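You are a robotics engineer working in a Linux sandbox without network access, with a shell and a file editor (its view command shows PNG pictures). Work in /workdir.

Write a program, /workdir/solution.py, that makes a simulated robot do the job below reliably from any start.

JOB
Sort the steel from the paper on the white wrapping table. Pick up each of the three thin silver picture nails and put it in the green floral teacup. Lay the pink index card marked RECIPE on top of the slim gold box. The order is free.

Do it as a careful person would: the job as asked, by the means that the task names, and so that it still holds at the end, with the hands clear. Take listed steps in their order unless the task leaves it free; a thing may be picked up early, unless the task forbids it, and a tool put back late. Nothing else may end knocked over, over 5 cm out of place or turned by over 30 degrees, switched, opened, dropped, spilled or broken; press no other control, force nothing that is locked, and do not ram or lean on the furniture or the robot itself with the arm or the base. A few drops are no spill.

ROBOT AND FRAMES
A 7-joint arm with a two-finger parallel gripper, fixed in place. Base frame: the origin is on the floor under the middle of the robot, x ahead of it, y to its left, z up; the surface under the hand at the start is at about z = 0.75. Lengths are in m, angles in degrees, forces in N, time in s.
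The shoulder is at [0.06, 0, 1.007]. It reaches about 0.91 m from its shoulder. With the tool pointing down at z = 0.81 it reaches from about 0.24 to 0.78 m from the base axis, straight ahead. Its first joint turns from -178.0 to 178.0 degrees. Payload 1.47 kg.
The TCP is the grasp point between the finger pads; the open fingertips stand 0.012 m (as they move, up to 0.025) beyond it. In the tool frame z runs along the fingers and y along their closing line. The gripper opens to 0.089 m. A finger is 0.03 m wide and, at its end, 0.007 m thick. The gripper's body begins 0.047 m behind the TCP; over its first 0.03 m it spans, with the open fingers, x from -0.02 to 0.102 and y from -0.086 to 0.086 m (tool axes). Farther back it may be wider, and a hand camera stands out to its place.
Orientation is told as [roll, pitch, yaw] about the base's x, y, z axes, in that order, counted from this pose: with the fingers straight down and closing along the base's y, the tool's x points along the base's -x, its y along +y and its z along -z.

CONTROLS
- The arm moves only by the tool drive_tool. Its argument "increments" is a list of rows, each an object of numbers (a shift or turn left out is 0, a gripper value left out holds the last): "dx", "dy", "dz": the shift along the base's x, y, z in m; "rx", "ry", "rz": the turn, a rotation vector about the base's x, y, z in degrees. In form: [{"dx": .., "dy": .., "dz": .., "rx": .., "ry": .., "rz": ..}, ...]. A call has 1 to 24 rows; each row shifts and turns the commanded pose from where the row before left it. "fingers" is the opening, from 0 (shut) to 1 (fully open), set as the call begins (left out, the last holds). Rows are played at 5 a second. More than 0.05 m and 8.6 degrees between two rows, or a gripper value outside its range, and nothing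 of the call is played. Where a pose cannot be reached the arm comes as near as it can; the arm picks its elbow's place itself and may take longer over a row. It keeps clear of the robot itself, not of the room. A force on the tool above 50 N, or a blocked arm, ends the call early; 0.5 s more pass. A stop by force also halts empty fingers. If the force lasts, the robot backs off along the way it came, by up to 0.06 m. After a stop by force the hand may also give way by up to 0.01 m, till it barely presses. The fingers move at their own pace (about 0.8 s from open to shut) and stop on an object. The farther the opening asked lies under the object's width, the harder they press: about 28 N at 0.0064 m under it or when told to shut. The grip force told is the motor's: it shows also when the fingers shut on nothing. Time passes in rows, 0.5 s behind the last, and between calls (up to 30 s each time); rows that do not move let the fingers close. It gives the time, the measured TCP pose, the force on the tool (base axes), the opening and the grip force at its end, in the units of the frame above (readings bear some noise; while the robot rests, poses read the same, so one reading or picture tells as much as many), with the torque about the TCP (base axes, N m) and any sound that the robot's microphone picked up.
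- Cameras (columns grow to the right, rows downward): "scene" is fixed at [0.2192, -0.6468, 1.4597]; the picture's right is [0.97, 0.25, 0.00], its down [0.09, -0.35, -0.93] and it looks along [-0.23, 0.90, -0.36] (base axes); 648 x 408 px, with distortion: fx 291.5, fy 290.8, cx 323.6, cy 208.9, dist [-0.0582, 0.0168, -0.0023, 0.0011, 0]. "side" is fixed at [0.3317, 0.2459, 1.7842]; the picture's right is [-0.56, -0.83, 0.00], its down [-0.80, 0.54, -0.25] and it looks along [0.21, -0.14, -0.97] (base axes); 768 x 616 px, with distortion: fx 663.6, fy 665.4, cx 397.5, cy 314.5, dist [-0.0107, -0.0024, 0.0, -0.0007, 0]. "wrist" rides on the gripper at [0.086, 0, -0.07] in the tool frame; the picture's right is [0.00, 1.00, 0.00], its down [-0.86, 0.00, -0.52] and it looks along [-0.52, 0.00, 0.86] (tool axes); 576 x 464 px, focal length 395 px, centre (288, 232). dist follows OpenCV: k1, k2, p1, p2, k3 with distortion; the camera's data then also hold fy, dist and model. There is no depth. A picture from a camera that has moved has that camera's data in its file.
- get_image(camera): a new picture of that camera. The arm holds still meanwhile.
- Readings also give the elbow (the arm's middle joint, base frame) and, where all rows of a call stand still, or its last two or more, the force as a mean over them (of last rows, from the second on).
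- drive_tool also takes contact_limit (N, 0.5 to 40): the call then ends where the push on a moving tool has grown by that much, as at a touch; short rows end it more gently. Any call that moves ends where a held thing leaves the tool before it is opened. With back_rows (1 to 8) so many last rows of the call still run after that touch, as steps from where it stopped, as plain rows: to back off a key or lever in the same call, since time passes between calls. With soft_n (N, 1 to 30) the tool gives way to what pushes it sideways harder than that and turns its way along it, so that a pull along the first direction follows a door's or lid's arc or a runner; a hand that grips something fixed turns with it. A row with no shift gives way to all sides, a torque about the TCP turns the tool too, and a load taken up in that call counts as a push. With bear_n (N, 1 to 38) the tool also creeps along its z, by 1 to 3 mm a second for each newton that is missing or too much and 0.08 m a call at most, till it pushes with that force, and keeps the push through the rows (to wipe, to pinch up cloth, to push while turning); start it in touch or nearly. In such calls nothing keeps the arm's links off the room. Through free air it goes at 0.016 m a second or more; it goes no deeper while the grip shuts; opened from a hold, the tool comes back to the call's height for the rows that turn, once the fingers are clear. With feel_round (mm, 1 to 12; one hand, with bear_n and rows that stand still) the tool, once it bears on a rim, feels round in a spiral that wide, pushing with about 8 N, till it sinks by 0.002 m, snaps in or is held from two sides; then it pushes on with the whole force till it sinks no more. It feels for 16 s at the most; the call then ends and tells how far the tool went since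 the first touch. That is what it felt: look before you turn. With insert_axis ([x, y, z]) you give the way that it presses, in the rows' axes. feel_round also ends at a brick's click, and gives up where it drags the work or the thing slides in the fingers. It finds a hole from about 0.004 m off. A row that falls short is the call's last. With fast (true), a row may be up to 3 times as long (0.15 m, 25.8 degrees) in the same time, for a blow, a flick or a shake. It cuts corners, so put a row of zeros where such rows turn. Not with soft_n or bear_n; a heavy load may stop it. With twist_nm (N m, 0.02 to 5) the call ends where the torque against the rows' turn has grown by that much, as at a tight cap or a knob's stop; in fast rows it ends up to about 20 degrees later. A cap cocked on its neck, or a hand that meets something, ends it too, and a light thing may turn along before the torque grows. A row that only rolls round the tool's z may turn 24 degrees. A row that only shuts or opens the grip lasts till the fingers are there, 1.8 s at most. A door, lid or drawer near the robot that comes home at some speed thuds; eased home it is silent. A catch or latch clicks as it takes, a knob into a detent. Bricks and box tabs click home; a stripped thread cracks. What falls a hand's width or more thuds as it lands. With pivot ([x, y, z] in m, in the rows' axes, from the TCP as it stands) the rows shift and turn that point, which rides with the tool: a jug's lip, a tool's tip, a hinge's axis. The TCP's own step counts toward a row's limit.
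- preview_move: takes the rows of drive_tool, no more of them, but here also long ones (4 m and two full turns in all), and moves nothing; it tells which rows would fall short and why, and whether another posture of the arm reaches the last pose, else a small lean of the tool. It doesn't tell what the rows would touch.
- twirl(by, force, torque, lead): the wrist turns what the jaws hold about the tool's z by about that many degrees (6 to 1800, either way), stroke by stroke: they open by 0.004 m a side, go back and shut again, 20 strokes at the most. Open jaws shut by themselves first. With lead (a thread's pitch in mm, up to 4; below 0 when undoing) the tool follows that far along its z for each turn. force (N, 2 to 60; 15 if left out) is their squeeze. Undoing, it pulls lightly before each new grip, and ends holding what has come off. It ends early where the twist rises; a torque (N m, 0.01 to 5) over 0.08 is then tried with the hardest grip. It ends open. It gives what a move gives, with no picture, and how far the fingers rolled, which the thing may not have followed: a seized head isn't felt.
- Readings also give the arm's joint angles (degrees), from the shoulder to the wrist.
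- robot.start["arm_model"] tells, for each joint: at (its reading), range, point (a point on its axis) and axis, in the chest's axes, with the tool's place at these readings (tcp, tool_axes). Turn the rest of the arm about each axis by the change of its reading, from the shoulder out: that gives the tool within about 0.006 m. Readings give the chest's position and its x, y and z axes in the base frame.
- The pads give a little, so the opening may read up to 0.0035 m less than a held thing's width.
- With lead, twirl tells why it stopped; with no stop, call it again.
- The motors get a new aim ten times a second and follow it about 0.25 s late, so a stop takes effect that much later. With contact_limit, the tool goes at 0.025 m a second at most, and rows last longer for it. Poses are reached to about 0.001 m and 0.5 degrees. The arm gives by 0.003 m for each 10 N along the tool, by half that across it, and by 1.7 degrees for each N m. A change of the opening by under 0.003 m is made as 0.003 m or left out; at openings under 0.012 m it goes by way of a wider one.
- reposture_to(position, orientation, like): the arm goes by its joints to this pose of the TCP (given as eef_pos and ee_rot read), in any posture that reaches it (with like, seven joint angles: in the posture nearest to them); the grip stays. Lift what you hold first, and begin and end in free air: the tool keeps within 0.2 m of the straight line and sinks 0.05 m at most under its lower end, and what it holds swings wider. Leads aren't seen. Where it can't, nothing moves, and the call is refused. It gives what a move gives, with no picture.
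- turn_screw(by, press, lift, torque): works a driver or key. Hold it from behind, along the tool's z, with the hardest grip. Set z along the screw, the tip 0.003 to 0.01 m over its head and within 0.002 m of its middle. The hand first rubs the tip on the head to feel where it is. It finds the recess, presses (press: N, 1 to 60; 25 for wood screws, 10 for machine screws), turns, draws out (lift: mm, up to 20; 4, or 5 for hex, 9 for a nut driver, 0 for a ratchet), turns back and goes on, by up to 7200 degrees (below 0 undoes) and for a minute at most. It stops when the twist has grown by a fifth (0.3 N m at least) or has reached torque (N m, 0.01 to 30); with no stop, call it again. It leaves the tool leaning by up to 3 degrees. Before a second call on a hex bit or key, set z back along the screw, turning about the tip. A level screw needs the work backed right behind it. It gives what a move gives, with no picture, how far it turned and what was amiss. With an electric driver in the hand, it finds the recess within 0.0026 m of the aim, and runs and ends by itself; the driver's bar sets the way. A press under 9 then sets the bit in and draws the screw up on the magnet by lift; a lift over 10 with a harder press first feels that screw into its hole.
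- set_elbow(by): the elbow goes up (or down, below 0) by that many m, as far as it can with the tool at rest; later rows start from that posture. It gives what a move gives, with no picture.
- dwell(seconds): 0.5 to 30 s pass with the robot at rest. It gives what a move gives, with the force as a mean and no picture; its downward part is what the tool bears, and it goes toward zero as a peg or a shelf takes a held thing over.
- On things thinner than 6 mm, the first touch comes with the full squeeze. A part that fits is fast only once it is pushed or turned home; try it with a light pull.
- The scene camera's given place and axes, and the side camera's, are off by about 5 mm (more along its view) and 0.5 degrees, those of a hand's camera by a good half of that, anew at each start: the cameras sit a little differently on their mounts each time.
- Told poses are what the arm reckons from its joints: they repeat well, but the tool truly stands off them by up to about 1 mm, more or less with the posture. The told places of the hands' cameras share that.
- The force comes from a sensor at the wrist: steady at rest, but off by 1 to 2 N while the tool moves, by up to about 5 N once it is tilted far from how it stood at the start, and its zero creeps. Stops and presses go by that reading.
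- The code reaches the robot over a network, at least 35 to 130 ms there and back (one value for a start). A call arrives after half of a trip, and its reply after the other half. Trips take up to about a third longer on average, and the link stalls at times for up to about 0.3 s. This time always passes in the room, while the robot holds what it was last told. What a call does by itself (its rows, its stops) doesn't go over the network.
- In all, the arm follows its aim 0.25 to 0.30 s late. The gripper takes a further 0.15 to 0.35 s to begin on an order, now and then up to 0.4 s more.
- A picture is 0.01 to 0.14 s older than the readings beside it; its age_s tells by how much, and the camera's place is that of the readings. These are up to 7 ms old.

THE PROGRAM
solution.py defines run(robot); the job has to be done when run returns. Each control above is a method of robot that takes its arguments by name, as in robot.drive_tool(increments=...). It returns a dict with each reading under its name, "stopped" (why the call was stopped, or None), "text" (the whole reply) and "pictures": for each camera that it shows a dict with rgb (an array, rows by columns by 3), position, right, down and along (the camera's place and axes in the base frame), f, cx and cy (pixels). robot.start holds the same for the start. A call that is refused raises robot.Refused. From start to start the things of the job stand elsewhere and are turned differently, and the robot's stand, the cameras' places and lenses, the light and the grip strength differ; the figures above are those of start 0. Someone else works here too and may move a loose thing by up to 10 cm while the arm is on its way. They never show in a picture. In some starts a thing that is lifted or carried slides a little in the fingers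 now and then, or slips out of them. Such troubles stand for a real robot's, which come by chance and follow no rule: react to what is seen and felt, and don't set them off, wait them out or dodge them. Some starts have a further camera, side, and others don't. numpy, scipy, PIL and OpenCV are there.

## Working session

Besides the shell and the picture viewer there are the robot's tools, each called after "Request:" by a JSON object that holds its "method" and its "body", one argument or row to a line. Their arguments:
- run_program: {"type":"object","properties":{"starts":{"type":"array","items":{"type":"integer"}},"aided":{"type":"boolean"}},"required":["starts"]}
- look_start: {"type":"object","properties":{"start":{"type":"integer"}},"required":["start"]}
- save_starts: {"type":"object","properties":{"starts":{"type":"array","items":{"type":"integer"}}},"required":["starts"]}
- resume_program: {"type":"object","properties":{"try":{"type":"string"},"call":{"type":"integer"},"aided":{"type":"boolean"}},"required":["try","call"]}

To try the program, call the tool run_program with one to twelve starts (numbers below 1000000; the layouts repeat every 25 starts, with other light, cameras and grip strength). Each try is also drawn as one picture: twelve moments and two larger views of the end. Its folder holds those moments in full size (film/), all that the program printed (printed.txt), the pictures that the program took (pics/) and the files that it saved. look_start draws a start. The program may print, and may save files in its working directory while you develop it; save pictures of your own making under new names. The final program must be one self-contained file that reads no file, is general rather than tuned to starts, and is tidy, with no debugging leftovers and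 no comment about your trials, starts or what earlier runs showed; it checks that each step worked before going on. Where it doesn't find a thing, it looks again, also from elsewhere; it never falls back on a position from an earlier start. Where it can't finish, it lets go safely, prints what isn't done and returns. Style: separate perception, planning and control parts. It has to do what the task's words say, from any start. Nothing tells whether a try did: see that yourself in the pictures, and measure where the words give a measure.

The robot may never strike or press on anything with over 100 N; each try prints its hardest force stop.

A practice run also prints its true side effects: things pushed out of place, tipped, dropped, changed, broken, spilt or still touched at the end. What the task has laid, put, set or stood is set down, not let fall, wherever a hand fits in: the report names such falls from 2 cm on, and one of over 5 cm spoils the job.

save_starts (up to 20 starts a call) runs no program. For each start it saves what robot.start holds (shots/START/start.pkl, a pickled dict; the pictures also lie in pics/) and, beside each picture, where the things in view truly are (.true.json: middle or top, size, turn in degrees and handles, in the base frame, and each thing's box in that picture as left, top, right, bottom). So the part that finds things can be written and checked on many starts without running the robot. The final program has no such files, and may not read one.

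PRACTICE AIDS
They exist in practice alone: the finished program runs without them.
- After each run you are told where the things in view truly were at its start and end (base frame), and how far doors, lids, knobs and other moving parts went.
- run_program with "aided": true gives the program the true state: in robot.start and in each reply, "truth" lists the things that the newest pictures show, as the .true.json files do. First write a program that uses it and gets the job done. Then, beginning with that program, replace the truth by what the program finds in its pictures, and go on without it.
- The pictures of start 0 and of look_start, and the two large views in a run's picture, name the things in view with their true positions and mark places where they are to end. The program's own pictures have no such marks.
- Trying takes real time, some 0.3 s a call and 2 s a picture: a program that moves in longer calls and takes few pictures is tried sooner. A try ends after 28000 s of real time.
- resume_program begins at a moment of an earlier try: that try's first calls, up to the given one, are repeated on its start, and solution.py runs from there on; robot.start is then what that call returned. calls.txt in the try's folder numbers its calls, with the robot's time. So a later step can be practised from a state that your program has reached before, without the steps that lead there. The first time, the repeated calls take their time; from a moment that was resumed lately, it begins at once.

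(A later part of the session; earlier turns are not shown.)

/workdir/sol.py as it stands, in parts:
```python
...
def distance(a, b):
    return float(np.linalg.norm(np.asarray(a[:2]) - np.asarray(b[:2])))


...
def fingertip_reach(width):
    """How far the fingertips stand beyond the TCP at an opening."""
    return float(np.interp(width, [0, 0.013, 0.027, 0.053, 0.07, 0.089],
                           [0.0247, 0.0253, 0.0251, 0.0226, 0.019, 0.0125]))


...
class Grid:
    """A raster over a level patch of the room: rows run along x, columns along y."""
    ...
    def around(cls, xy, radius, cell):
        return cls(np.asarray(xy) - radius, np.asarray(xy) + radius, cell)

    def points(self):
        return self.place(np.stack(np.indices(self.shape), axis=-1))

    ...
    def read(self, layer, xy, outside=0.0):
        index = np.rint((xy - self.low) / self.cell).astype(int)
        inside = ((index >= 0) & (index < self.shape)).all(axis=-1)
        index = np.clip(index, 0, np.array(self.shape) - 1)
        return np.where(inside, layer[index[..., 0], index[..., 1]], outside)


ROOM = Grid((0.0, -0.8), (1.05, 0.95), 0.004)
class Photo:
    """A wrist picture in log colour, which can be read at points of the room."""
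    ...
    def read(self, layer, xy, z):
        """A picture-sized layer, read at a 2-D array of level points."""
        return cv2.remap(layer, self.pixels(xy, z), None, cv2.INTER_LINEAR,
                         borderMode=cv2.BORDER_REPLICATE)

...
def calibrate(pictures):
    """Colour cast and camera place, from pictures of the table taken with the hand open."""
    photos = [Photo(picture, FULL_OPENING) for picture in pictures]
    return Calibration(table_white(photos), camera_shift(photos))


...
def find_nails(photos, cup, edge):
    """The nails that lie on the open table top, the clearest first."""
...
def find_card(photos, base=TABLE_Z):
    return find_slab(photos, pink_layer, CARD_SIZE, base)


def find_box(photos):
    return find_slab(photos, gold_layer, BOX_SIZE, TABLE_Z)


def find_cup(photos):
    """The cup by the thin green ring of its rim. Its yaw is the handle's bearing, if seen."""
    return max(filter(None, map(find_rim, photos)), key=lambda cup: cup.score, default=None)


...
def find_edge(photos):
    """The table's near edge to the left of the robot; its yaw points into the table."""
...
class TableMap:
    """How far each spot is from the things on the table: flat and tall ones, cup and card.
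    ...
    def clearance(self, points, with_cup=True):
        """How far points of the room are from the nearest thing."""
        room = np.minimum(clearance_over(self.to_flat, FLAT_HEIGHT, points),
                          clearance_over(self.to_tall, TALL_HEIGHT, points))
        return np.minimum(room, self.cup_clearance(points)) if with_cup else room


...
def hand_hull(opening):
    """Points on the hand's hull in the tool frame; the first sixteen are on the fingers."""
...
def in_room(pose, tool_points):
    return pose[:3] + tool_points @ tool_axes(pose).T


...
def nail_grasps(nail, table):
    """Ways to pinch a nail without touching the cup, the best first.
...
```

View /workdir/view/fin021.png

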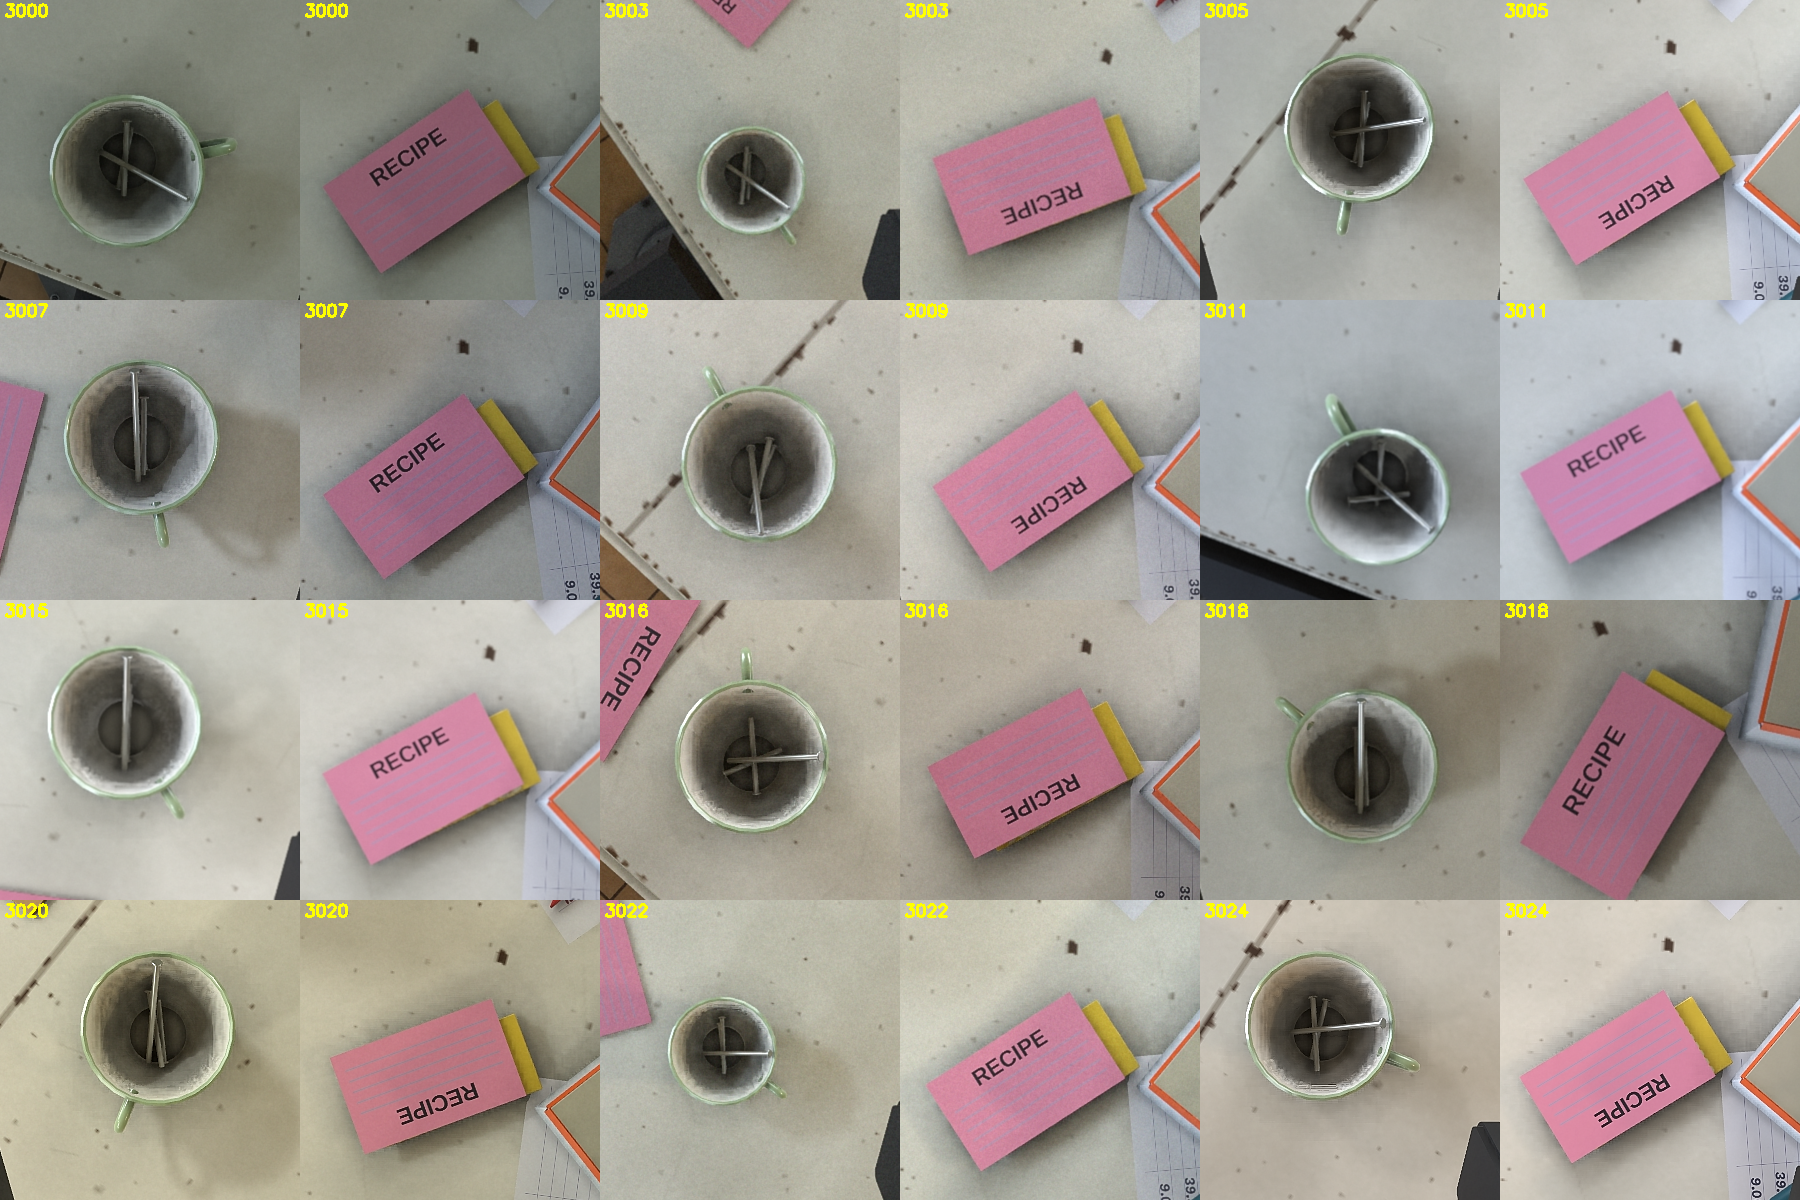

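View /workdir/runs/021_start3005/film.png

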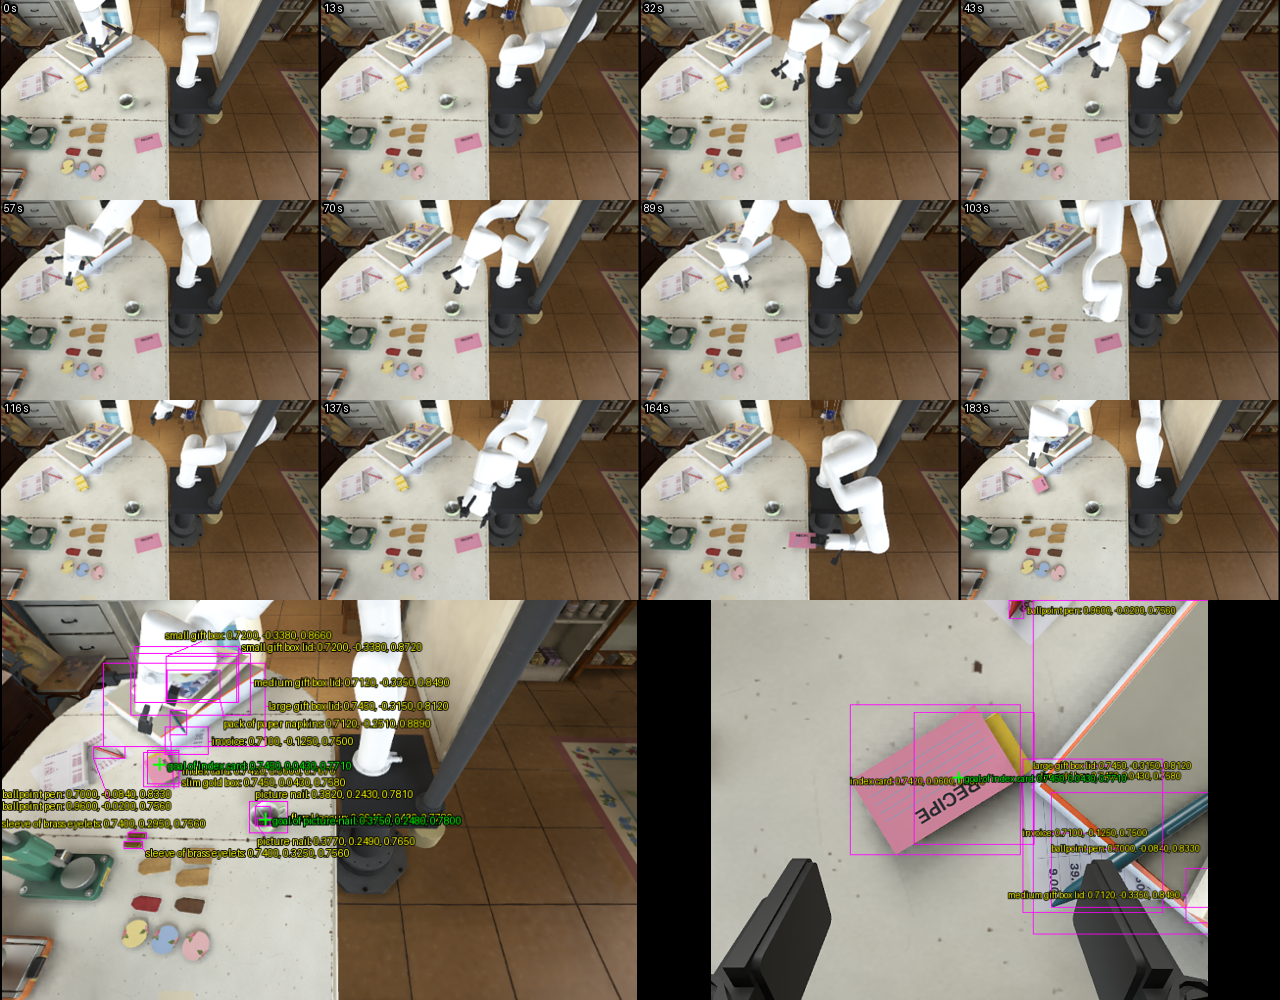

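```bash
cd /workdir && cat > t_3011.py <<'EOF'
import json, cv2, numpy as np, glob, sys, devlib
import sol as S
def load(f):
    d=dict(json.load(open(f.replace('.png','.json')))); d['rgb']=cv2.imread(f)[...,::-1].copy(); return d
R='runs/021_start3011/pics/'
fs=sorted(glob.glob(R+'*_wrist.png'))
pics=[load(f) for f in fs[1:9]]
cal=S.calibrate(pics); photos=[S.Photo(p,S.FULL_OPENING,cal) for p in pics]
edge=S.find_edge(photos); cup=S.find_cup(photos); box=S.find_box(photos); card=S.find_card(photos)
table=S.TableMap(photos,edge,cup,box,card)
for n in S.find_nails(photos,cup,edge): print('survey',np.round(n.xy,3),round(n.yaw),round(n.length,3),round(n.score,3))
tiles=[]
for f in fs[9:14]:
    pic=load(f); p=S.Photo(pic,S.FULL_OPENING,cal)
    ns=S.find_nails([p],cup,edge)
    print(f[-13:-10],np.round(p.position,3),[(np.round(n.xy,3).tolist(),round(n.yaw),round(n.length,3)) for n in ns])
    ns=[n for n in ns if S.distance(n.xy,[.487,.426])<.03]
    if ns:
        g=S.Grid.around(np.array([.495,.426]),.06,.00025); im=p.read(pic['rgb'],g.points(),S.NAIL_Z).copy()
        flat=S.ROOM.read(table.to_flat,g.points())<0; im[flat]=im[flat]*.7+np.array([0,0,70])
        for k,m in enumerate(S.nail_grasps(ns[0],table)[:3]):
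            inner=m.opening*S.FULL_OPENING/2; tip=S.fingertip_reach(2*inner)
            print('   ',k,np.round(m.pose,3),m.opening,round(table.clearance(S.in_room(m.pose,S.hand_hull(m.opening)))[:16].min(),4))
            for s in (-1,1):
                q=S.in_room(m.pose,np.array([[-.015,s*inner,tip],[.015,s*inner,tip],[.015,s*(inner+.007),tip],[-.015,s*(inner+.007),tip]]))[:,:2]
                cv2.polylines(im,[np.int32((q-g.low)/g.cell)[:,::-1]],True,[(255,0,0),(0,160,0),(0,0,255)][k],1)
        tiles.append(im)
cv2.imwrite('view/a.png',np.hstack(tiles)[...,::-1])
EOF
python3 t_3011.py; grep -n -i -E "land|Setback" runs/015_start136/printed.txt runs/018_start161/printed.txt runs/018_start161/log.txt runs/015_start136/log.txt | head
```

```text
survey [0.489 0.422] -48 0.048 0.068
survey [0.377 0.173] 84 0.035 0.06
survey [0.694 0.277] 43 0.057 0.03
024 [0.373 0.167 1.019] [([0.375, 0.15], 89, np.float64(0.077))]
026 [0.347 0.192 1.02 ] [([0.375, 0.152], 89, np.float64(0.078))]
028 [0.478 0.407 1.018] [([0.489, 0.422], -49, np.float64(0.046))]
    0 [  0.489   0.422   0.775 131.318   0.      0.   ] 0.28 0.0036
    1 [  0.489   0.422   0.775 -48.682   0.      0.   ] 0.28 0.0036
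    2 [  0.489   0.422   0.777 131.318  10.      0.   ] 0.19 0.0068
036 [0.478 0.407 1.019] [([0.489, 0.421], -50, np.float64(0.048))]
    0 [  0.489   0.421   0.775 130.235   0.      0.   ] 0.28 0.0036
    1 [  0.489   0.421   0.775 -49.765   0.      0.   ] 0.28 0.0036
    2 [  0.489   0.422   0.777 130.235  10.      0.   ] 0.19 0.0068
043 [0.676 0.266 1.019] [([0.694, 0.277], 45, np.float64(0.053))]
runs/015_start136/printed.txt:1:Setback: a nail is no longer where it was
runs/015_start136/printed.txt:2:Setback: a nail is no longer where it was
runs/015_start136/printed.txt:3:Setback: a nail is no longer where it was
runs/015_start136/printed.txt:4:Setback: a nail is no longer where it was
runs/018_start161/printed.txt:1:Setback: the fingers did not land on the bare table
runs/018_start161/log.txt:29:< pick_nail RAISED Setback('the fingers did not land on the bare table')
runs/015_start136/log.txt:94:< look_for_nail RAISED Setback('a nail is no longer where it was')
runs/015_start136/log.txt:105:< look_for_nail RAISED Setback('a nail is no longer where it was')
runs/015_start136/log.txt:137:< look_for_nail RAISED Setback('a nail is no longer where it was')
runs/015_start136/log.txt:148:< look_for_nail RAISED Setback('a nail is no longer where it was')
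```

View /workdir/view/a.png

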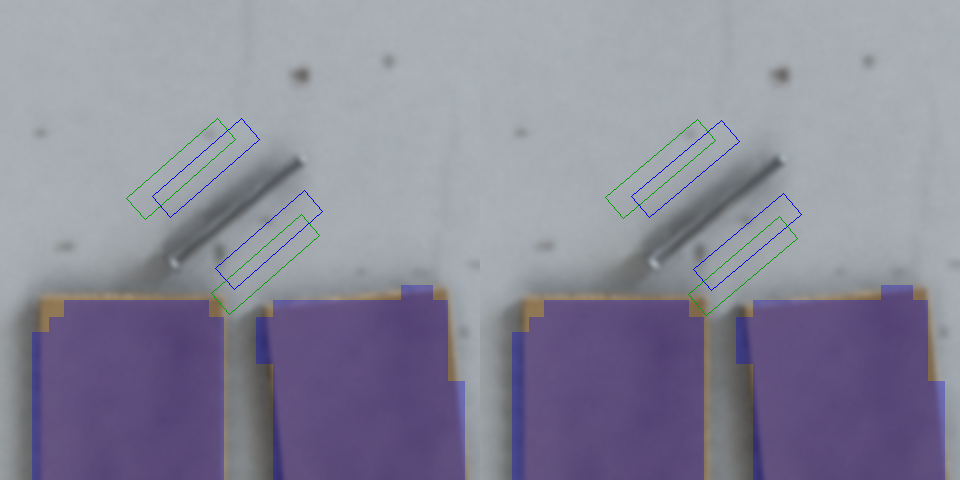

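Request:
{"method": "run_program", "body": {
  "starts": [4001,4002,4004,4006,4008,4010,4012,4013,4014,4017,4019,4021]
}}

```text
start 4001: the program ran to its end; ended at 209 s after 131 calls; force stops 0; side effects: none; picture: runs/022_start4001/film.png
truly, at the start (base frame, m): picture nail middle [0.593, 0.199, 0.752], turned 41.0 degrees; floral teacup middle [0.337, 0.028, 0.778], turned 103.0 degrees; picture nail middle [0.392, 0.202, 0.752], turned -86.0 degrees; picture nail middle [0.764, 0.208, 0.752], turned -32.0 degrees; index card middle [0.355, 0.497, 0.751], turned 71.0 degrees; slim gold box middle [0.795, 0.043, 0.758], turned -54.0 degrees; wooden gift tag middle [0.6, 0.35, 0.752], turned -90.0 degrees; wooden gift tag middle [0.6, 0.41, 0.752], turned -84.0 degrees; leather key fob middle [0.59, 0.48, 0.752], turned -95.0 degrees; wooden gift tag middle [0.71, 0.38, 0.752], turned -78.0 degrees; badge blank middle [0.55, 0.57, 0.753], turned -180.0 degrees; leather key fob middle [0.7, 0.48, 0.752], turned -95.0 degrees; badge blank middle [0.625, 0.56, 0.753], turned -150.0 degrees
truly, at the end (base frame, m): picture nail middle [0.338, 0.016, 0.765], turned -5.0 degrees; floral teacup middle [0.337, 0.028, 0.778], turned 103.0 degrees; picture nail middle [0.339, 0.016, 0.759], turned -179.0 degrees; picture nail middle [0.332, 0.02, 0.783], turned 4.0 degrees; index card middle [0.792, 0.059, 0.767], turned -53.0 degrees; slim gold box middle [0.795, 0.043, 0.758], turned -54.0 degrees; ballpoint pen middle [0.751, -0.084, 0.833], turned -52.0 degrees; invoice middle [0.76, -0.125, 0.75], its own corners [[0.815, -0.016, 0.75], [0.677, -0.036, 0.75], [0.705, -0.234, 0.75], [0.843, -0.214, 0.75]], 100% lying open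; pack of paper napkins middle [0.762, -0.251, 0.889], turned -115.0 degrees; sleeve of brass eyelets middle [0.79, 0.295, 0.756], turned 180.0 degrees; ballpoint pen middle [1.01, -0.02, 0.756], turned -20.0 degrees; sleeve of brass eyelets middle [0.79, 0.325, 0.756], turned 180.0 degrees; large gift box lid middle [0.795, -0.315, 0.812], turned -126.0 degrees; small gift box lid middle [0.77, -0.338, 0.872], turned -112.0 degrees; medium gift box lid middle [0.762, -0.335, 0.849], turned -114.0 degrees; small gift box middle [0.77, -0.338, 0.866], turned -112.0 degrees
truly, parts that move: eyelet press ram slides from 0 (shut) to 42 (open) mm: -0 at the start, -0 to -0 on the way, -0 at the end; eyelet press lever turns from 0 (shut) to 62 (open) degrees: -0 at the start, -0 to -0 on the way, -0 at the end
Done: the nails are in the cup and the card lies on the gold box.

start 4002: the program ran to its end; ended at 189 s after 129 calls; force stops 0; side effects: none; picture: runs/022_start4002/film.png
truly, at the start (base frame, m): picture nail middle [0.382, 0.267, 0.752], turned 128.0 degrees; floral teacup middle [0.364, 0.163, 0.778], turned -165.0 degrees; picture nail middle [0.265, 0.277, 0.752], turned -117.0 degrees; picture nail middle [0.485, 0.198, 0.752], turned 146.0 degrees; index card middle [0.305, 0.546, 0.751], turned 141.0 degrees; slim gold box middle [0.745, 0.143, 0.758], turned -54.0 degrees; pack of paper napkins middle [0.712, -0.151, 0.889], turned -115.0 degrees; ballpoint pen middle [0.701, 0.016, 0.833], turned -52.0 degrees; small gift box lid middle [0.72, -0.238, 0.872], turned -112.0 degrees; medium gift box lid middle [0.712, -0.235, 0.849], turned -114.0 degrees; small gift box middle [0.72, -0.238, 0.866], turned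 -112.0 degrees; glue blister card middle [0.645, -0.302, 0.886], turned -116.0 degrees; medium gift box middle [0.712, -0.235, 0.841], turned -114.0 degrees; invoice middle [0.71, -0.025, 0.75], its own corners [[0.765, 0.083, 0.75], [0.627, 0.064, 0.75], [0.655, -0.134, 0.75], [0.793, -0.115, 0.75]], 100% lying open; large gift box lid middle [0.745, -0.215, 0.812], turned -126.0 degrees; large gift box middle [0.745, -0.215, 0.789], turned -126.0 degrees
truly, at the end (base frame, m): picture nail middle [0.377, 0.164, 0.766], turned 26.0 degrees; floral teacup middle [0.364, 0.163, 0.778], turned -165.0 degrees; picture nail middle [0.375, 0.167, 0.761], turned -156.0 degrees; picture nail middle [0.38, 0.159, 0.781], turned 120.0 degrees; index card middle [0.741, 0.161, 0.767], turned 127.0 degrees; slim gold box middle [0.745, 0.143, 0.758], turned -54.0 degrees; ballpoint pen middle [0.701, 0.016, 0.833], turned -52.0 degrees; invoice middle [0.71, -0.025, 0.75], its own corners [[0.765, 0.083, 0.75], [0.627, 0.064, 0.75], [0.655, -0.134, 0.75], [0.793, -0.115, 0.75]], 100% lying open; pack of paper napkins middle [0.712, -0.151, 0.889], turned -115.0 degrees; sleeve of brass eyelets middle [0.74, 0.395, 0.756], turned 180.0 degrees; ballpoint pen middle [0.96, 0.08, 0.756], turned -20.0 degrees; sleeve of brass eyelets middle [0.74, 0.425, 0.756], turned 180.0 degrees; large gift box lid middle [0.745, -0.215, 0.812], turned -126.0 degrees; small gift box lid middle [0.72, -0.238, 0.872], turned -112.0 degrees; medium gift box lid middle [0.712, -0.235, 0.849], turned -114.0 degrees; small gift box middle [0.72, -0.238, 0.866], turned -112.0 degrees
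truly, parts that move: eyelet press ram slides from 0 (shut) to 42 (open) mm: -0 at the start, -0 to -0 on the way, -0 at the end
Done: the nails are in the cup and the card lies on the gold box.

start 4004: the program ran to its end; ended at 311 s after 188 calls; force stops 0; side effects: blank tag was pushed out of place; picture: runs/022_start4004/film.png
truly, at the start (base frame, m): picture nail middle [0.479, 0.102, 0.752], turned 112.0 degrees; floral teacup middle [0.411, -0.031, 0.778], turned -152.0 degrees; picture nail middle [0.443, 0.362, 0.752], turned 132.0 degrees; picture nail middle [0.568, 0.116, 0.752], turned 123.0 degrees; index card middle [0.298, 0.261, 0.751], turned -175.0 degrees; slim gold box middle [0.795, -0.007, 0.758], turned -54.0 degrees; ballpoint pen middle [0.751, -0.134, 0.833], turned -52.0 degrees; pack of paper napkins middle [0.762, -0.301, 0.889], turned -115.0 degrees; glue blister card middle [0.695, -0.452, 0.886], turned -116.0 degrees; small gift box lid middle [0.77, -0.388, 0.872], turned -112.0 degrees; medium gift box lid middle [0.762, -0.385, 0.849], turned -114.0 degrees; small gift box middle [0.77, -0.388, 0.866], turned -112.0 degrees; invoice middle [0.76, -0.175, 0.75], its own corners [[0.815, -0.066, 0.75], [0.677, -0.086, 0.75], [0.705, -0.284, 0.75], [0.843, -0.264, 0.75]], 100% lying open; medium gift box middle [0.762, -0.385, 0.841], turned -114.0 degrees
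truly, at the end (base frame, m): picture nail middle [0.419, -0.027, 0.765], turned 176.0 degrees; floral teacup middle [0.411, -0.031, 0.778], turned -152.0 degrees; picture nail middle [0.42, -0.026, 0.759], turned 171.0 degrees; picture nail middle [0.426, -0.035, 0.781], turned 89.0 degrees; index card middle [0.794, 0.01, 0.767], turned 126.0 degrees; slim gold box middle [0.795, -0.007, 0.758], turned -54.0 degrees; ballpoint pen middle [0.751, -0.134, 0.833], turned -52.0 degrees; invoice middle [0.76, -0.175, 0.75], its own corners [[0.815, -0.066, 0.75], [0.677, -0.086, 0.75], [0.705, -0.284, 0.75], [0.843, -0.264, 0.75]], 100% lying open; pack of paper napkins middle [0.762, -0.301, 0.889], turned -115.0 degrees; sleeve of brass eyelets middle [0.79, 0.245, 0.756], turned 180.0 degrees; ballpoint pen middle [1.01, -0.07, 0.756], turned -20.0 degrees; sleeve of brass eyelets middle [0.79, 0.275, 0.756], turned 180.0 degrees; large gift box lid middle [0.795, -0.365, 0.812], turned -126.0 degrees; small gift box lid middle [0.77, -0.388, 0.872], turned -112.0 degrees; medium gift box lid middle [0.762, -0.385, 0.849], turned -114.0 degrees; small gift box middle [0.77, -0.388, 0.866], turned -112.0 degrees
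truly, parts that move: eyelet press ram slides from 0 (shut) to 42 (open) mm: -0 at the start, -0 to -0 on the way, -0 at the end; eyelet press lever turns from 0 (shut) to 62 (open) degrees: -0 at the start, -0 to -0 on the way, -0 at the end
Setback: it slipped out of the fingers
Done: the nails are in the cup and the card lies on the gold box.

start 4006: the program ran to its end; ended at 242 s after 147 calls; force stops 0; side effects: none; picture: runs/022_start4006/film.png
truly, at the start (base frame, m): picture nail middle [0.496, 0.247, 0.752], turned -155.0 degrees; floral teacup middle [0.39, 0.085, 0.778], turned 161.0 degrees; picture nail middle [0.416, 0.386, 0.752], turned -125.0 degrees; picture nail middle [0.581, 0.067, 0.752], turned -160.0 degrees; index card middle [0.297, 0.352, 0.751], turned -147.0 degrees; slim gold box middle [0.795, -0.007, 0.758], turned -54.0 degrees; ballpoint pen middle [0.75, -0.135, 0.833], turned -52.0 degrees; pack of paper napkins middle [0.762, -0.301, 0.889], turned -115.0 degrees; invoice middle [0.76, -0.175, 0.75], its own corners [[0.815, -0.067, 0.75], [0.677, -0.086, 0.75], [0.705, -0.284, 0.75], [0.843, -0.265, 0.75]], 100% lying open; glue blister card middle [0.695, -0.452, 0.886], turned -116.0 degrees; small gift box lid middle [0.77, -0.388, 0.872], turned -112.0 degrees; medium gift box lid middle [0.762, -0.385, 0.849], turned -114.0 degrees; small gift box middle [0.77, -0.388, 0.866], turned -112.0 degrees; medium gift box middle [0.762, -0.385, 0.841], turned -114.0 degrees; large gift box lid middle [0.795, -0.365, 0.812], turned -126.0 degrees
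truly, at the end (base frame, m): picture nail middle [0.404, 0.082, 0.764], turned -164.0 degrees; floral teacup middle [0.39, 0.085, 0.778], turned 161.0 degrees; picture nail middle [0.404, 0.079, 0.759], turned -158.0 degrees; picture nail middle [0.403, 0.07, 0.783], turned 102.0 degrees; index card middle [0.793, 0.009, 0.767], turned -54.0 degrees; slim gold box middle [0.795, -0.007, 0.758], turned -54.0 degrees; ballpoint pen middle [0.75, -0.135, 0.833], turned -52.0 degrees; invoice middle [0.76, -0.175, 0.75], its own corners [[0.815, -0.067, 0.75], [0.677, -0.086, 0.75], [0.705, -0.284, 0.75], [0.843, -0.265, 0.75]], 100% lying open; pack of paper napkins middle [0.762, -0.301, 0.889], turned -115.0 degrees; sleeve of brass eyelets middle [0.79, 0.245, 0.756], turned 180.0 degrees; ballpoint pen middle [1.01, -0.07, 0.756], turned -20.0 degrees; sleeve of brass eyelets middle [0.79, 0.275, 0.756], turned 180.0 degrees; large gift box lid middle [0.795, -0.365, 0.812], turned -126.0 degrees; small gift box lid middle [0.77, -0.388, 0.872], turned -112.0 degrees; medium gift box lid middle [0.762, -0.385, 0.849], turned -114.0 degrees; wooden gift tag middle [0.6, 0.3, 0.752], turned -90.0 degrees
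truly, parts that move: eyelet press ram slides from 0 (shut) to 42 (open) mm: -0 at the start, -0 to -0 on the way, -0 at the end
Done: the nails are in the cup and the card lies on the gold box.

start 4008: the program ran to its end; ended at 194 s after 128 calls; force stops 0; side effects: none; picture: runs/022_start4008/film.png
truly, at the start (base frame, m): picture nail middle [0.417, 0.272, 0.752], turned 63.0 degrees; floral teacup middle [0.449, 0.023, 0.778], turned -84.0 degrees; picture nail middle [0.372, 0.109, 0.752], turned -55.0 degrees; picture nail middle [0.354, -0.016, 0.752], turned 158.0 degrees; index card middle [0.265, 0.313, 0.751], turned -146.0 degrees; slim gold box middle [0.745, -0.007, 0.758], turned -54.0 degrees; wooden gift tag middle [0.55, 0.36, 0.752], turned -84.0 degrees; leather key fob middle [0.54, 0.43, 0.752], turned -95.0 degrees; wooden gift tag middle [0.55, 0.3, 0.752], turned -90.0 degrees; badge blank middle [0.5, 0.52, 0.753], turned 180.0 degrees; badge blank middle [0.575, 0.51, 0.753], turned -150.0 degrees; leather key fob middle [0.65, 0.43, 0.752], turned -95.0 degrees; wooden gift tag middle [0.66, 0.33, 0.752], turned -78.0 degrees
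truly, at the end (base frame, m): picture nail middle [0.449, 0.036, 0.766], turned 5.0 degrees; floral teacup middle [0.449, 0.023, 0.778], turned -84.0 degrees; picture nail middle [0.449, 0.035, 0.76], turned 8.0 degrees; picture nail middle [0.449, 0.027, 0.781], turned 96.0 degrees; index card middle [0.739, 0.011, 0.767], turned 125.0 degrees; slim gold box middle [0.745, -0.007, 0.758], turned -54.0 degrees; ballpoint pen middle [0.7, -0.134, 0.833], turned -52.0 degrees; invoice middle [0.71, -0.175, 0.75], its own corners [[0.765, -0.067, 0.75], [0.627, -0.086, 0.75], [0.655, -0.284, 0.75], [0.793, -0.265, 0.75]], 100% lying open; pack of paper napkins middle [0.712, -0.301, 0.889], turned -115.0 degrees; sleeve of brass eyelets middle [0.74, 0.245, 0.756], turned 180.0 degrees; ballpoint pen middle [0.96, -0.07, 0.756], turned -20.0 degrees; sleeve of brass eyelets middle [0.74, 0.275, 0.756], turned 180.0 degrees; large gift box lid middle [0.745, -0.365, 0.812], turned -126.0 degrees; small gift box lid middle [0.72, -0.388, 0.872], turned -112.0 degrees; medium gift box lid middle [0.712, -0.385, 0.849], turned -114.0 degrees; wooden gift tag middle [0.55, 0.3, 0.752], turned -90.0 degrees
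truly, parts that move: eyelet press ram slides from 0 (shut) to 42 (open) mm: -0 at the start, -0 to -0 on the way, -0 at the end; eyelet press lever turns from 0 (shut) to 62 (open) degrees: -0 at the start, -0 to -0 on the way, -0 at the end
Done: the nails are in the cup and the card lies on the gold box.

start 4010: the program ran to its end; ended at 206 s after 129 calls; force stops 0; side effects: none; picture: runs/022_start4010/film.png
truly, at the start (base frame, m): picture nail middle [0.451, 0.523, 0.752], turned -171.0 degrees; floral teacup middle [0.287, 0.137, 0.778], turned -16.0 degrees; picture nail middle [0.221, 0.356, 0.752], turned -63.0 degrees; picture nail middle [0.576, 0.35, 0.752], turned 154.0 degrees; index card middle [0.407, 0.432, 0.751], turned 176.0 degrees; slim gold box middle [0.745, 0.143, 0.758], turned -54.0 degrees
truly, at the end (base frame, m): picture nail middle [0.278, 0.142, 0.765], turned -146.0 degrees; floral teacup middle [0.287, 0.137, 0.778], turned -16.0 degrees; picture nail middle [0.278, 0.14, 0.759], turned -151.0 degrees; picture nail middle [0.276, 0.132, 0.781], turned 92.0 degrees; index card middle [0.744, 0.161, 0.767], turned 128.0 degrees; slim gold box middle [0.745, 0.143, 0.758], turned -54.0 degrees; ballpoint pen middle [0.701, 0.016, 0.833], turned -52.0 degrees; invoice middle [0.71, -0.025, 0.75], its own corners [[0.765, 0.083, 0.75], [0.627, 0.064, 0.75], [0.655, -0.134, 0.75], [0.793, -0.115, 0.75]], 100% lying open; pack of paper napkins middle [0.712, -0.151, 0.889], turned -115.0 degrees; sleeve of brass eyelets middle [0.74, 0.395, 0.756], turned 180.0 degrees; ballpoint pen middle [0.96, 0.08, 0.756], turned -20.0 degrees; sleeve of brass eyelets middle [0.74, 0.425, 0.756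], turned 180.0 degrees; large gift box lid middle [0.745, -0.215, 0.812], turned -126.0 degrees; small gift box lid middle [0.72, -0.238, 0.872], turned -112.0 degrees; medium gift box lid middle [0.712, -0.235, 0.849], turned -114.0 degrees; small gift box middle [0.72, -0.238, 0.866], turned -112.0 degrees
truly, parts that move: eyelet press ram slides from 0 (shut) to 42 (open) mm: -0 at the start, -0 to -0 on the way, -0 at the end; eyelet press lever turns from 0 (shut) to 62 (open) degrees: -0 at the start, -0 to -0 on the way, -0 at the end
Done: the nails are in the cup and the card lies on the gold box.

start 4012: the program ran to its end; ended at 207 s after 128 calls; force stops 0; side effects: none; picture: runs/022_start4012/film.png
truly, at the start (base frame, m): picture nail middle [0.716, 0.097, 0.752], turned 112.0 degrees; floral teacup middle [0.325, 0.014, 0.778], turned -117.0 degrees; picture nail middle [0.642, 0.272, 0.752], turned -62.0 degrees; picture nail middle [0.614, 0.099, 0.752], turned 124.0 degrees; index card middle [0.371, 0.31, 0.751], turned 48.0 degrees; slim gold box middle [0.745, -0.007, 0.758], turned -54.0 degrees; wooden gift tag middle [0.55, 0.3, 0.752], turned -90.0 degrees; wooden gift tag middle [0.55, 0.36, 0.752], turned -84.0 degrees; leather key fob middle [0.54, 0.43, 0.752], turned -95.0 degrees; badge blank middle [0.5, 0.52, 0.753], turned 180.0 degrees; wooden gift tag middle [0.66, 0.33, 0.752], turned -78.0 degrees; badge blank middle [0.575, 0.51, 0.753], turned -150.0 degrees
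truly, at the end (base frame, m): picture nail middle [0.332, 0.028, 0.765], turned -175.0 degrees; floral teacup middle [0.325, 0.014, 0.778], turned -117.0 degrees; picture nail middle [0.332, 0.024, 0.759], turned 0.0 degrees; picture nail middle [0.322, 0.019, 0.782], turned -118.0 degrees; index card middle [0.744, 0.01, 0.767], turned -55.0 degrees; slim gold box middle [0.745, -0.007, 0.758], turned -54.0 degrees; ballpoint pen middle [0.7, -0.134, 0.833], turned -52.0 degrees; invoice middle [0.71, -0.175, 0.75], its own corners [[0.765, -0.067, 0.75], [0.627, -0.086, 0.75], [0.655, -0.284, 0.75], [0.793, -0.265, 0.75]], 100% lying open; pack of paper napkins middle [0.712, -0.301, 0.889], turned -115.0 degrees; sleeve of brass eyelets middle [0.74, 0.245, 0.756], turned 180.0 degrees; ballpoint pen middle [0.96, -0.07, 0.756], turned -20.0 degrees; sleeve of brass eyelets middle [0.74, 0.275, 0.756], turned 180.0 degrees; large gift box lid middle [0.745, -0.365, 0.812], turned -126.0 degrees; small gift box lid middle [0.72, -0.388, 0.872], turned -112.0 degrees; medium gift box lid middle [0.712, -0.385, 0.849], turned -114.0 degrees; wooden gift tag middle [0.55, 0.3, 0.752], turned -90.0 degrees
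truly, parts that move: eyelet press ram slides from 0 (shut) to 42 (open) mm: -0 at the start, -0 to -0 on the way, -0 at the end; eyelet press lever turns from 0 (shut) to 62 (open) degrees: -0 at the start, -0 to -0 on the way, -0 at the end
Done: the nails are in the cup and the card lies on the gold box.

start 4013: the program ran to its end; ended at 199 s after 127 calls; force stops 0; side effects: none; picture: runs/022_start4013/film.png
truly, at the start (base frame, m): picture nail middle [0.479, 0.166, 0.752], turned 148.0 degrees; floral teacup middle [0.357, 0.092, 0.778], turned 45.0 degrees; picture nail middle [0.72, 0.274, 0.752], turned 78.0 degrees; picture nail middle [0.614, 0.195, 0.752], turned -133.0 degrees; index card middle [0.296, 0.335, 0.751], turned -99.0 degrees; slim gold box middle [0.795, 0.043, 0.758], turned -54.0 degrees; glue blister card middle [0.695, -0.402, 0.886], turned -116.0 degrees; pack of paper napkins middle [0.762, -0.251, 0.889], turned -115.0 degrees; small gift box lid middle [0.77, -0.338, 0.872], turned -112.0 degrees; medium gift box lid middle [0.762, -0.335, 0.849], turned -114.0 degrees; small gift box middle [0.77, -0.338, 0.866], turned -112.0 degrees; medium gift box middle [0.762, -0.335, 0.841], turned -114.0 degrees; ballpoint pen middle [0.75, -0.085, 0.833], turned -52.0 degrees; large gift box lid middle [0.795, -0.315, 0.812], turned -126.0 degrees
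truly, at the end (base frame, m): picture nail middle [0.347, 0.083, 0.765], turned -172.0 degrees; floral teacup middle [0.357, 0.092, 0.778], turned 45.0 degrees; picture nail middle [0.348, 0.085, 0.759], turned -98.0 degrees; picture nail middle [0.349, 0.075, 0.782], turned 73.0 degrees; index card middle [0.796, 0.055, 0.767], turned 128.0 degrees; slim gold box middle [0.795, 0.043, 0.758], turned -54.0 degrees; ballpoint pen middle [0.75, -0.085, 0.833], turned -52.0 degrees; invoice middle [0.76, -0.125, 0.75], its own corners [[0.815, -0.017, 0.75], [0.677, -0.036, 0.75], [0.705, -0.234, 0.75], [0.843, -0.215, 0.75]], 100% lying open; pack of paper napkins middle [0.762, -0.251, 0.889], turned -115.0 degrees; sleeve of brass eyelets middle [0.79, 0.295, 0.756], turned 180.0 degrees; ballpoint pen middle [1.01, -0.02, 0.756], turned -20.0 degrees; sleeve of brass eyelets middle [0.79, 0.325, 0.756], turned 180.0 degrees; large gift box lid middle [0.795, -0.315, 0.812], turned -126.0 degrees; small gift box lid middle [0.77, -0.338, 0.872], turned -112.0 degrees; medium gift box lid middle [0.762, -0.335, 0.849], turned -114.0 degrees; small gift box middle [0.77, -0.338, 0.866], turned -112.0 degrees
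truly, parts that move: eyelet press ram slides from 0 (shut) to 42 (open) mm: -0 at the start, -0 to -0 on the way, -0 at the end; eyelet press lever turns from 0 (shut) to 62 (open) degrees: -0 at the start, -0 to -0 on the way, -0 at the end
Done: the nails are in the cup and the card lies on the gold box.

start 4014: the program ran to its end; ended at 206 s after 129 calls; force stops 0; side effects: none; picture: runs/022_start4014/film.png
truly, at the start (base frame, m): picture nail middle [0.402, 0.272, 0.752], turned 127.0 degrees; floral teacup middle [0.281, 0.055, 0.778], turned -142.0 degrees; picture nail middle [0.676, 0.189, 0.752], turned -13.0 degrees; picture nail middle [0.744, 0.139, 0.752], turned -166.0 degrees; index card middle [0.316, 0.38, 0.751], turned -173.0 degrees; slim gold box middle [0.745, -0.007, 0.758], turned -54.0 degrees; ballpoint pen middle [0.7, -0.134, 0.833], turned -52.0 degrees; pack of paper napkins middle [0.712, -0.301, 0.889], turned -115.0 degrees; invoice middle [0.71, -0.175, 0.75], its own corners [[0.765, -0.067, 0.75], [0.627, -0.086, 0.75], [0.655, -0.284, 0.75], [0.793, -0.265, 0.75]], 100% lying open; small gift box lid middle [0.72, -0.388, 0.872], turned -112.0 degrees; medium gift box lid middle [0.712, -0.385, 0.849], turned -114.0 degrees; small gift box middle [0.72, -0.388, 0.866], turned -112.0 degrees; medium gift box middle [0.712, -0.385, 0.841], turned -114.0 degrees; glue blister card middle [0.645, -0.452, 0.886], turned -116.0 degrees; large gift box lid middle [0.745, -0.365, 0.812], turned -126.0 degrees
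truly, at the end (base frame, m): picture nail middle [0.292, 0.062, 0.765], turned 11.0 degrees; floral teacup middle [0.281, 0.055, 0.778], turned -142.0 degrees; picture nail middle [0.291, 0.063, 0.759], turned 7.0 degrees; picture nail middle [0.289, 0.058, 0.788], turned -167.0 degrees; index card middle [0.743, 0.007, 0.767], turned 125.0 degrees; slim gold box middle [0.745, -0.007, 0.758], turned -54.0 degrees; ballpoint pen middle [0.7, -0.134, 0.833], turned -52.0 degrees; invoice middle [0.71, -0.175, 0.75], its own corners [[0.765, -0.067, 0.75], [0.627, -0.086, 0.75], [0.655, -0.284, 0.75], [0.793, -0.265, 0.75]], 100% lying open; pack of paper napkins middle [0.712, -0.301, 0.889], turned -115.0 degrees; sleeve of brass eyelets middle [0.74, 0.245, 0.756], turned 180.0 degrees; ballpoint pen middle [0.96, -0.07, 0.756], turned -20.0 degrees; sleeve of brass eyelets middle [0.74, 0.275, 0.756], turned 180.0 degrees; large gift box lid middle [0.745, -0.365, 0.812], turned -126.0 degrees; small gift box lid middle [0.72, -0.388, 0.872], turned -112.0 degrees; medium gift box lid middle [0.712, -0.385, 0.849], turned -114.0 degrees; wooden gift tag middle [0.55, 0.3, 0.752], turned -90.0 degrees
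truly, parts that move: eyelet press ram slides from 0 (shut) to 42 (open) mm: -0 at the start, -0 to -0 on the way, -0 at the end; eyelet press lever turns from 0 (shut) to 62 (open) degrees: -0 at the start, -0 to -0 on the way, -0 at the end
Done: the nails are in the cup and the card lies on the gold box.

start 4017: the program ran to its end; ended at 201 s after 129 calls; force stops 0; side effects: none; picture: runs/022_start4017/film.png
truly, at the start (base frame, m): picture nail middle [0.689, 0.294, 0.752], turned -47.0 degrees; floral teacup middle [0.454, 0.131, 0.778], turned -125.0 degrees; picture nail middle [0.282, 0.185, 0.752], turned -27.0 degrees; picture nail middle [0.528, 0.289, 0.752], turned -76.0 degrees; index card middle [0.429, 0.38, 0.751], turned -18.0 degrees; slim gold box middle [0.795, 0.043, 0.758], turned -54.0 degrees; pack of paper napkins middle [0.762, -0.251, 0.889], turned -115.0 degrees; glue blister card middle [0.695, -0.402, 0.886], turned -116.0 degrees; ballpoint pen middle [0.751, -0.084, 0.833], turned -52.0 degrees
truly, at the end (base frame, m): picture nail middle [0.456, 0.144, 0.765], turned 28.0 degrees; floral teacup middle [0.454, 0.131, 0.778], turned -125.0 degrees; picture nail middle [0.46, 0.141, 0.759], turned 19.0 degrees; picture nail middle [0.467, 0.137, 0.782], turned 135.0 degrees; index card middle [0.793, 0.06, 0.767], turned -52.0 degrees; slim gold box middle [0.795, 0.043, 0.758], turned -54.0 degrees; ballpoint pen middle [0.751, -0.084, 0.833], turned -52.0 degrees; invoice middle [0.76, -0.125, 0.75], its own corners [[0.815, -0.016, 0.75], [0.677, -0.036, 0.75], [0.705, -0.234, 0.75], [0.843, -0.214, 0.75]], 100% lying open; pack of paper napkins middle [0.762, -0.251, 0.889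], turned -115.0 degrees; sleeve of brass eyelets middle [0.79, 0.295, 0.756], turned 180.0 degrees; ballpoint pen middle [1.01, -0.02, 0.756], turned -20.0 degrees; sleeve of brass eyelets middle [0.79, 0.325, 0.756], turned 180.0 degrees; large gift box lid middle [0.795, -0.315, 0.812], turned -126.0 degrees; small gift box lid middle [0.77, -0.338, 0.872], turned -112.0 degrees; medium gift box lid middle [0.762, -0.335, 0.849], turned -114.0 degrees; small gift box middle [0.77, -0.338, 0.866], turned -112.0 degrees
truly, parts that move: eyelet press ram slides from 0 (shut) to 42 (open) mm: -0 at the start, -0 to -0 on the way, -0 at the end; eyelet press lever turns from 0 (shut) to 62 (open) degrees: -0 at the start, -0 to -0 on the way, -0 at the end
Done: the nails are in the cup and the card lies on the gold box.

start 4019: the program ran to its end; ended at 219 s after 138 calls; force stops 0; side effects: none; picture: runs/022_start4019/film.png
truly, at the start (base frame, m): picture nail middle [0.545, 0.356, 0.752], turned -69.0 degrees; floral teacup middle [0.393, 0.151, 0.778], turned 154.0 degrees; picture nail middle [0.69, 0.222, 0.752], turned -43.0 degrees; picture nail middle [0.663, 0.31, 0.752], turned -23.0 degrees; index card middle [0.361, 0.264, 0.751], turned -2.0 degrees; slim gold box middle [0.795, 0.093, 0.758], turned -54.0 degrees; wooden gift tag middle [0.6, 0.4, 0.752], turned -90.0 degrees; wooden gift tag middle [0.6, 0.46, 0.752], turned -84.0 degrees; leather key fob middle [0.59, 0.53, 0.752], turned -95.0 degrees; badge blank middle [0.55, 0.62, 0.753], turned 180.0 degrees; wooden gift tag middle [0.71, 0.43, 0.752], turned -78.0 degrees
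truly, at the end (base frame, m): picture nail middle [0.401, 0.146, 0.765], turned -160.0 degrees; floral teacup middle [0.393, 0.151, 0.778], turned 154.0 degrees; picture nail middle [0.404, 0.143, 0.76], turned 20.0 degrees; picture nail middle [0.411, 0.138, 0.781], turned -71.0 degrees; index card middle [0.794, 0.109, 0.767], turned -55.0 degrees; slim gold box middle [0.795, 0.093, 0.758], turned -54.0 degrees; ballpoint pen middle [0.751, -0.035, 0.833], turned -52.0 degrees; invoice middle [0.76, -0.075, 0.75], its own corners [[0.815, 0.033, 0.75], [0.677, 0.014, 0.75], [0.705, -0.184, 0.75], [0.843, -0.165, 0.75]], 100% lying open; pack of paper napkins middle [0.762, -0.201, 0.889], turned -115.0 degrees; sleeve of brass eyelets middle [0.79, 0.345, 0.756], turned 180.0 degrees; ballpoint pen middle [1.01, 0.03, 0.756], turned -20.0 degrees; sleeve of brass eyelets middle [0.79, 0.375, 0.756], turned 180.0 degrees; large gift box lid middle [0.795, -0.265, 0.812], turned -126.0 degrees; small gift box lid middle [0.77, -0.288, 0.872], turned -112.0 degrees; medium gift box lid middle [0.762, -0.285, 0.849], turned -114.0 degrees; small gift box middle [0.77, -0.288, 0.866], turned -112.0 degrees
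truly, parts that move: eyelet press ram slides from 0 (shut) to 42 (open) mm: -0 at the start, -0 to -0 on the way, -0 at the end; eyelet press lever turns from 0 (shut) to 62 (open) degrees: -0 at the start, -0 to -0 on the way, -0 at the end
Done: the nails are in the cup and the card lies on the gold box.

start 4021: the program ran to its end; ended at 173 s after 122 calls; force stops 0; side effects: none; picture: runs/022_start4021/film.png
truly, at the start (base frame, m): picture nail middle [0.471, 0.289, 0.752], turned 36.0 degrees; floral teacup middle [0.329, 0.134, 0.778], turned -56.0 degrees; picture nail middle [0.215, 0.26, 0.752], turned 92.0 degrees; picture nail middle [0.465, 0.158, 0.752], turned 55.0 degrees; index card middle [0.261, 0.463, 0.751], turned 18.0 degrees; slim gold box middle [0.745, 0.093, 0.758], turned -54.0 degrees; ballpoint pen middle [0.701, -0.034, 0.833], turned -52.0 degrees
truly, at the end (base frame, m): picture nail middle [0.326, 0.142, 0.765], turned 23.0 degrees; floral teacup middle [0.329, 0.134, 0.778], turned -56.0 degrees; picture nail middle [0.324, 0.143, 0.759], turned 26.0 degrees; picture nail middle [0.32, 0.135, 0.781], turned -87.0 degrees; index card middle [0.743, 0.109, 0.767], turned -55.0 degrees; slim gold box middle [0.745, 0.093, 0.758], turned -54.0 degrees; ballpoint pen middle [0.701, -0.034, 0.833], turned -52.0 degrees; invoice middle [0.71, -0.075, 0.75], its own corners [[0.765, 0.033, 0.75], [0.627, 0.014, 0.75], [0.655, -0.184, 0.75], [0.793, -0.165, 0.75]], 100% lying open; pack of paper napkins middle [0.712, -0.201, 0.889], turned -115.0 degrees; sleeve of brass eyelets middle [0.74, 0.345, 0.756], turned 180.0 degrees; ballpoint pen middle [0.96, 0.03, 0.756], turned -20.0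 degrees; sleeve of brass eyelets middle [0.74, 0.375, 0.756], turned 180.0 degrees; large gift box lid middle [0.745, -0.265, 0.812], turned -126.0 degrees; small gift box lid middle [0.72, -0.288, 0.872], turned -112.0 degrees; medium gift box lid middle [0.712, -0.285, 0.849], turned -114.0 degrees; small gift box middle [0.72, -0.288, 0.866], turned -112.0 degrees
truly, parts that move: eyelet press ram slides from 0 (shut) to 42 (open) mm: -0 at the start, -0 to -0 on the way, -0 at the end; eyelet press lever turns from 0 (shut) to 62 (open) degrees: -0 at the start, -0 to -0 on the way, -0 at the end
Done: the nails are in the cup and the card lies on the gold box.
```

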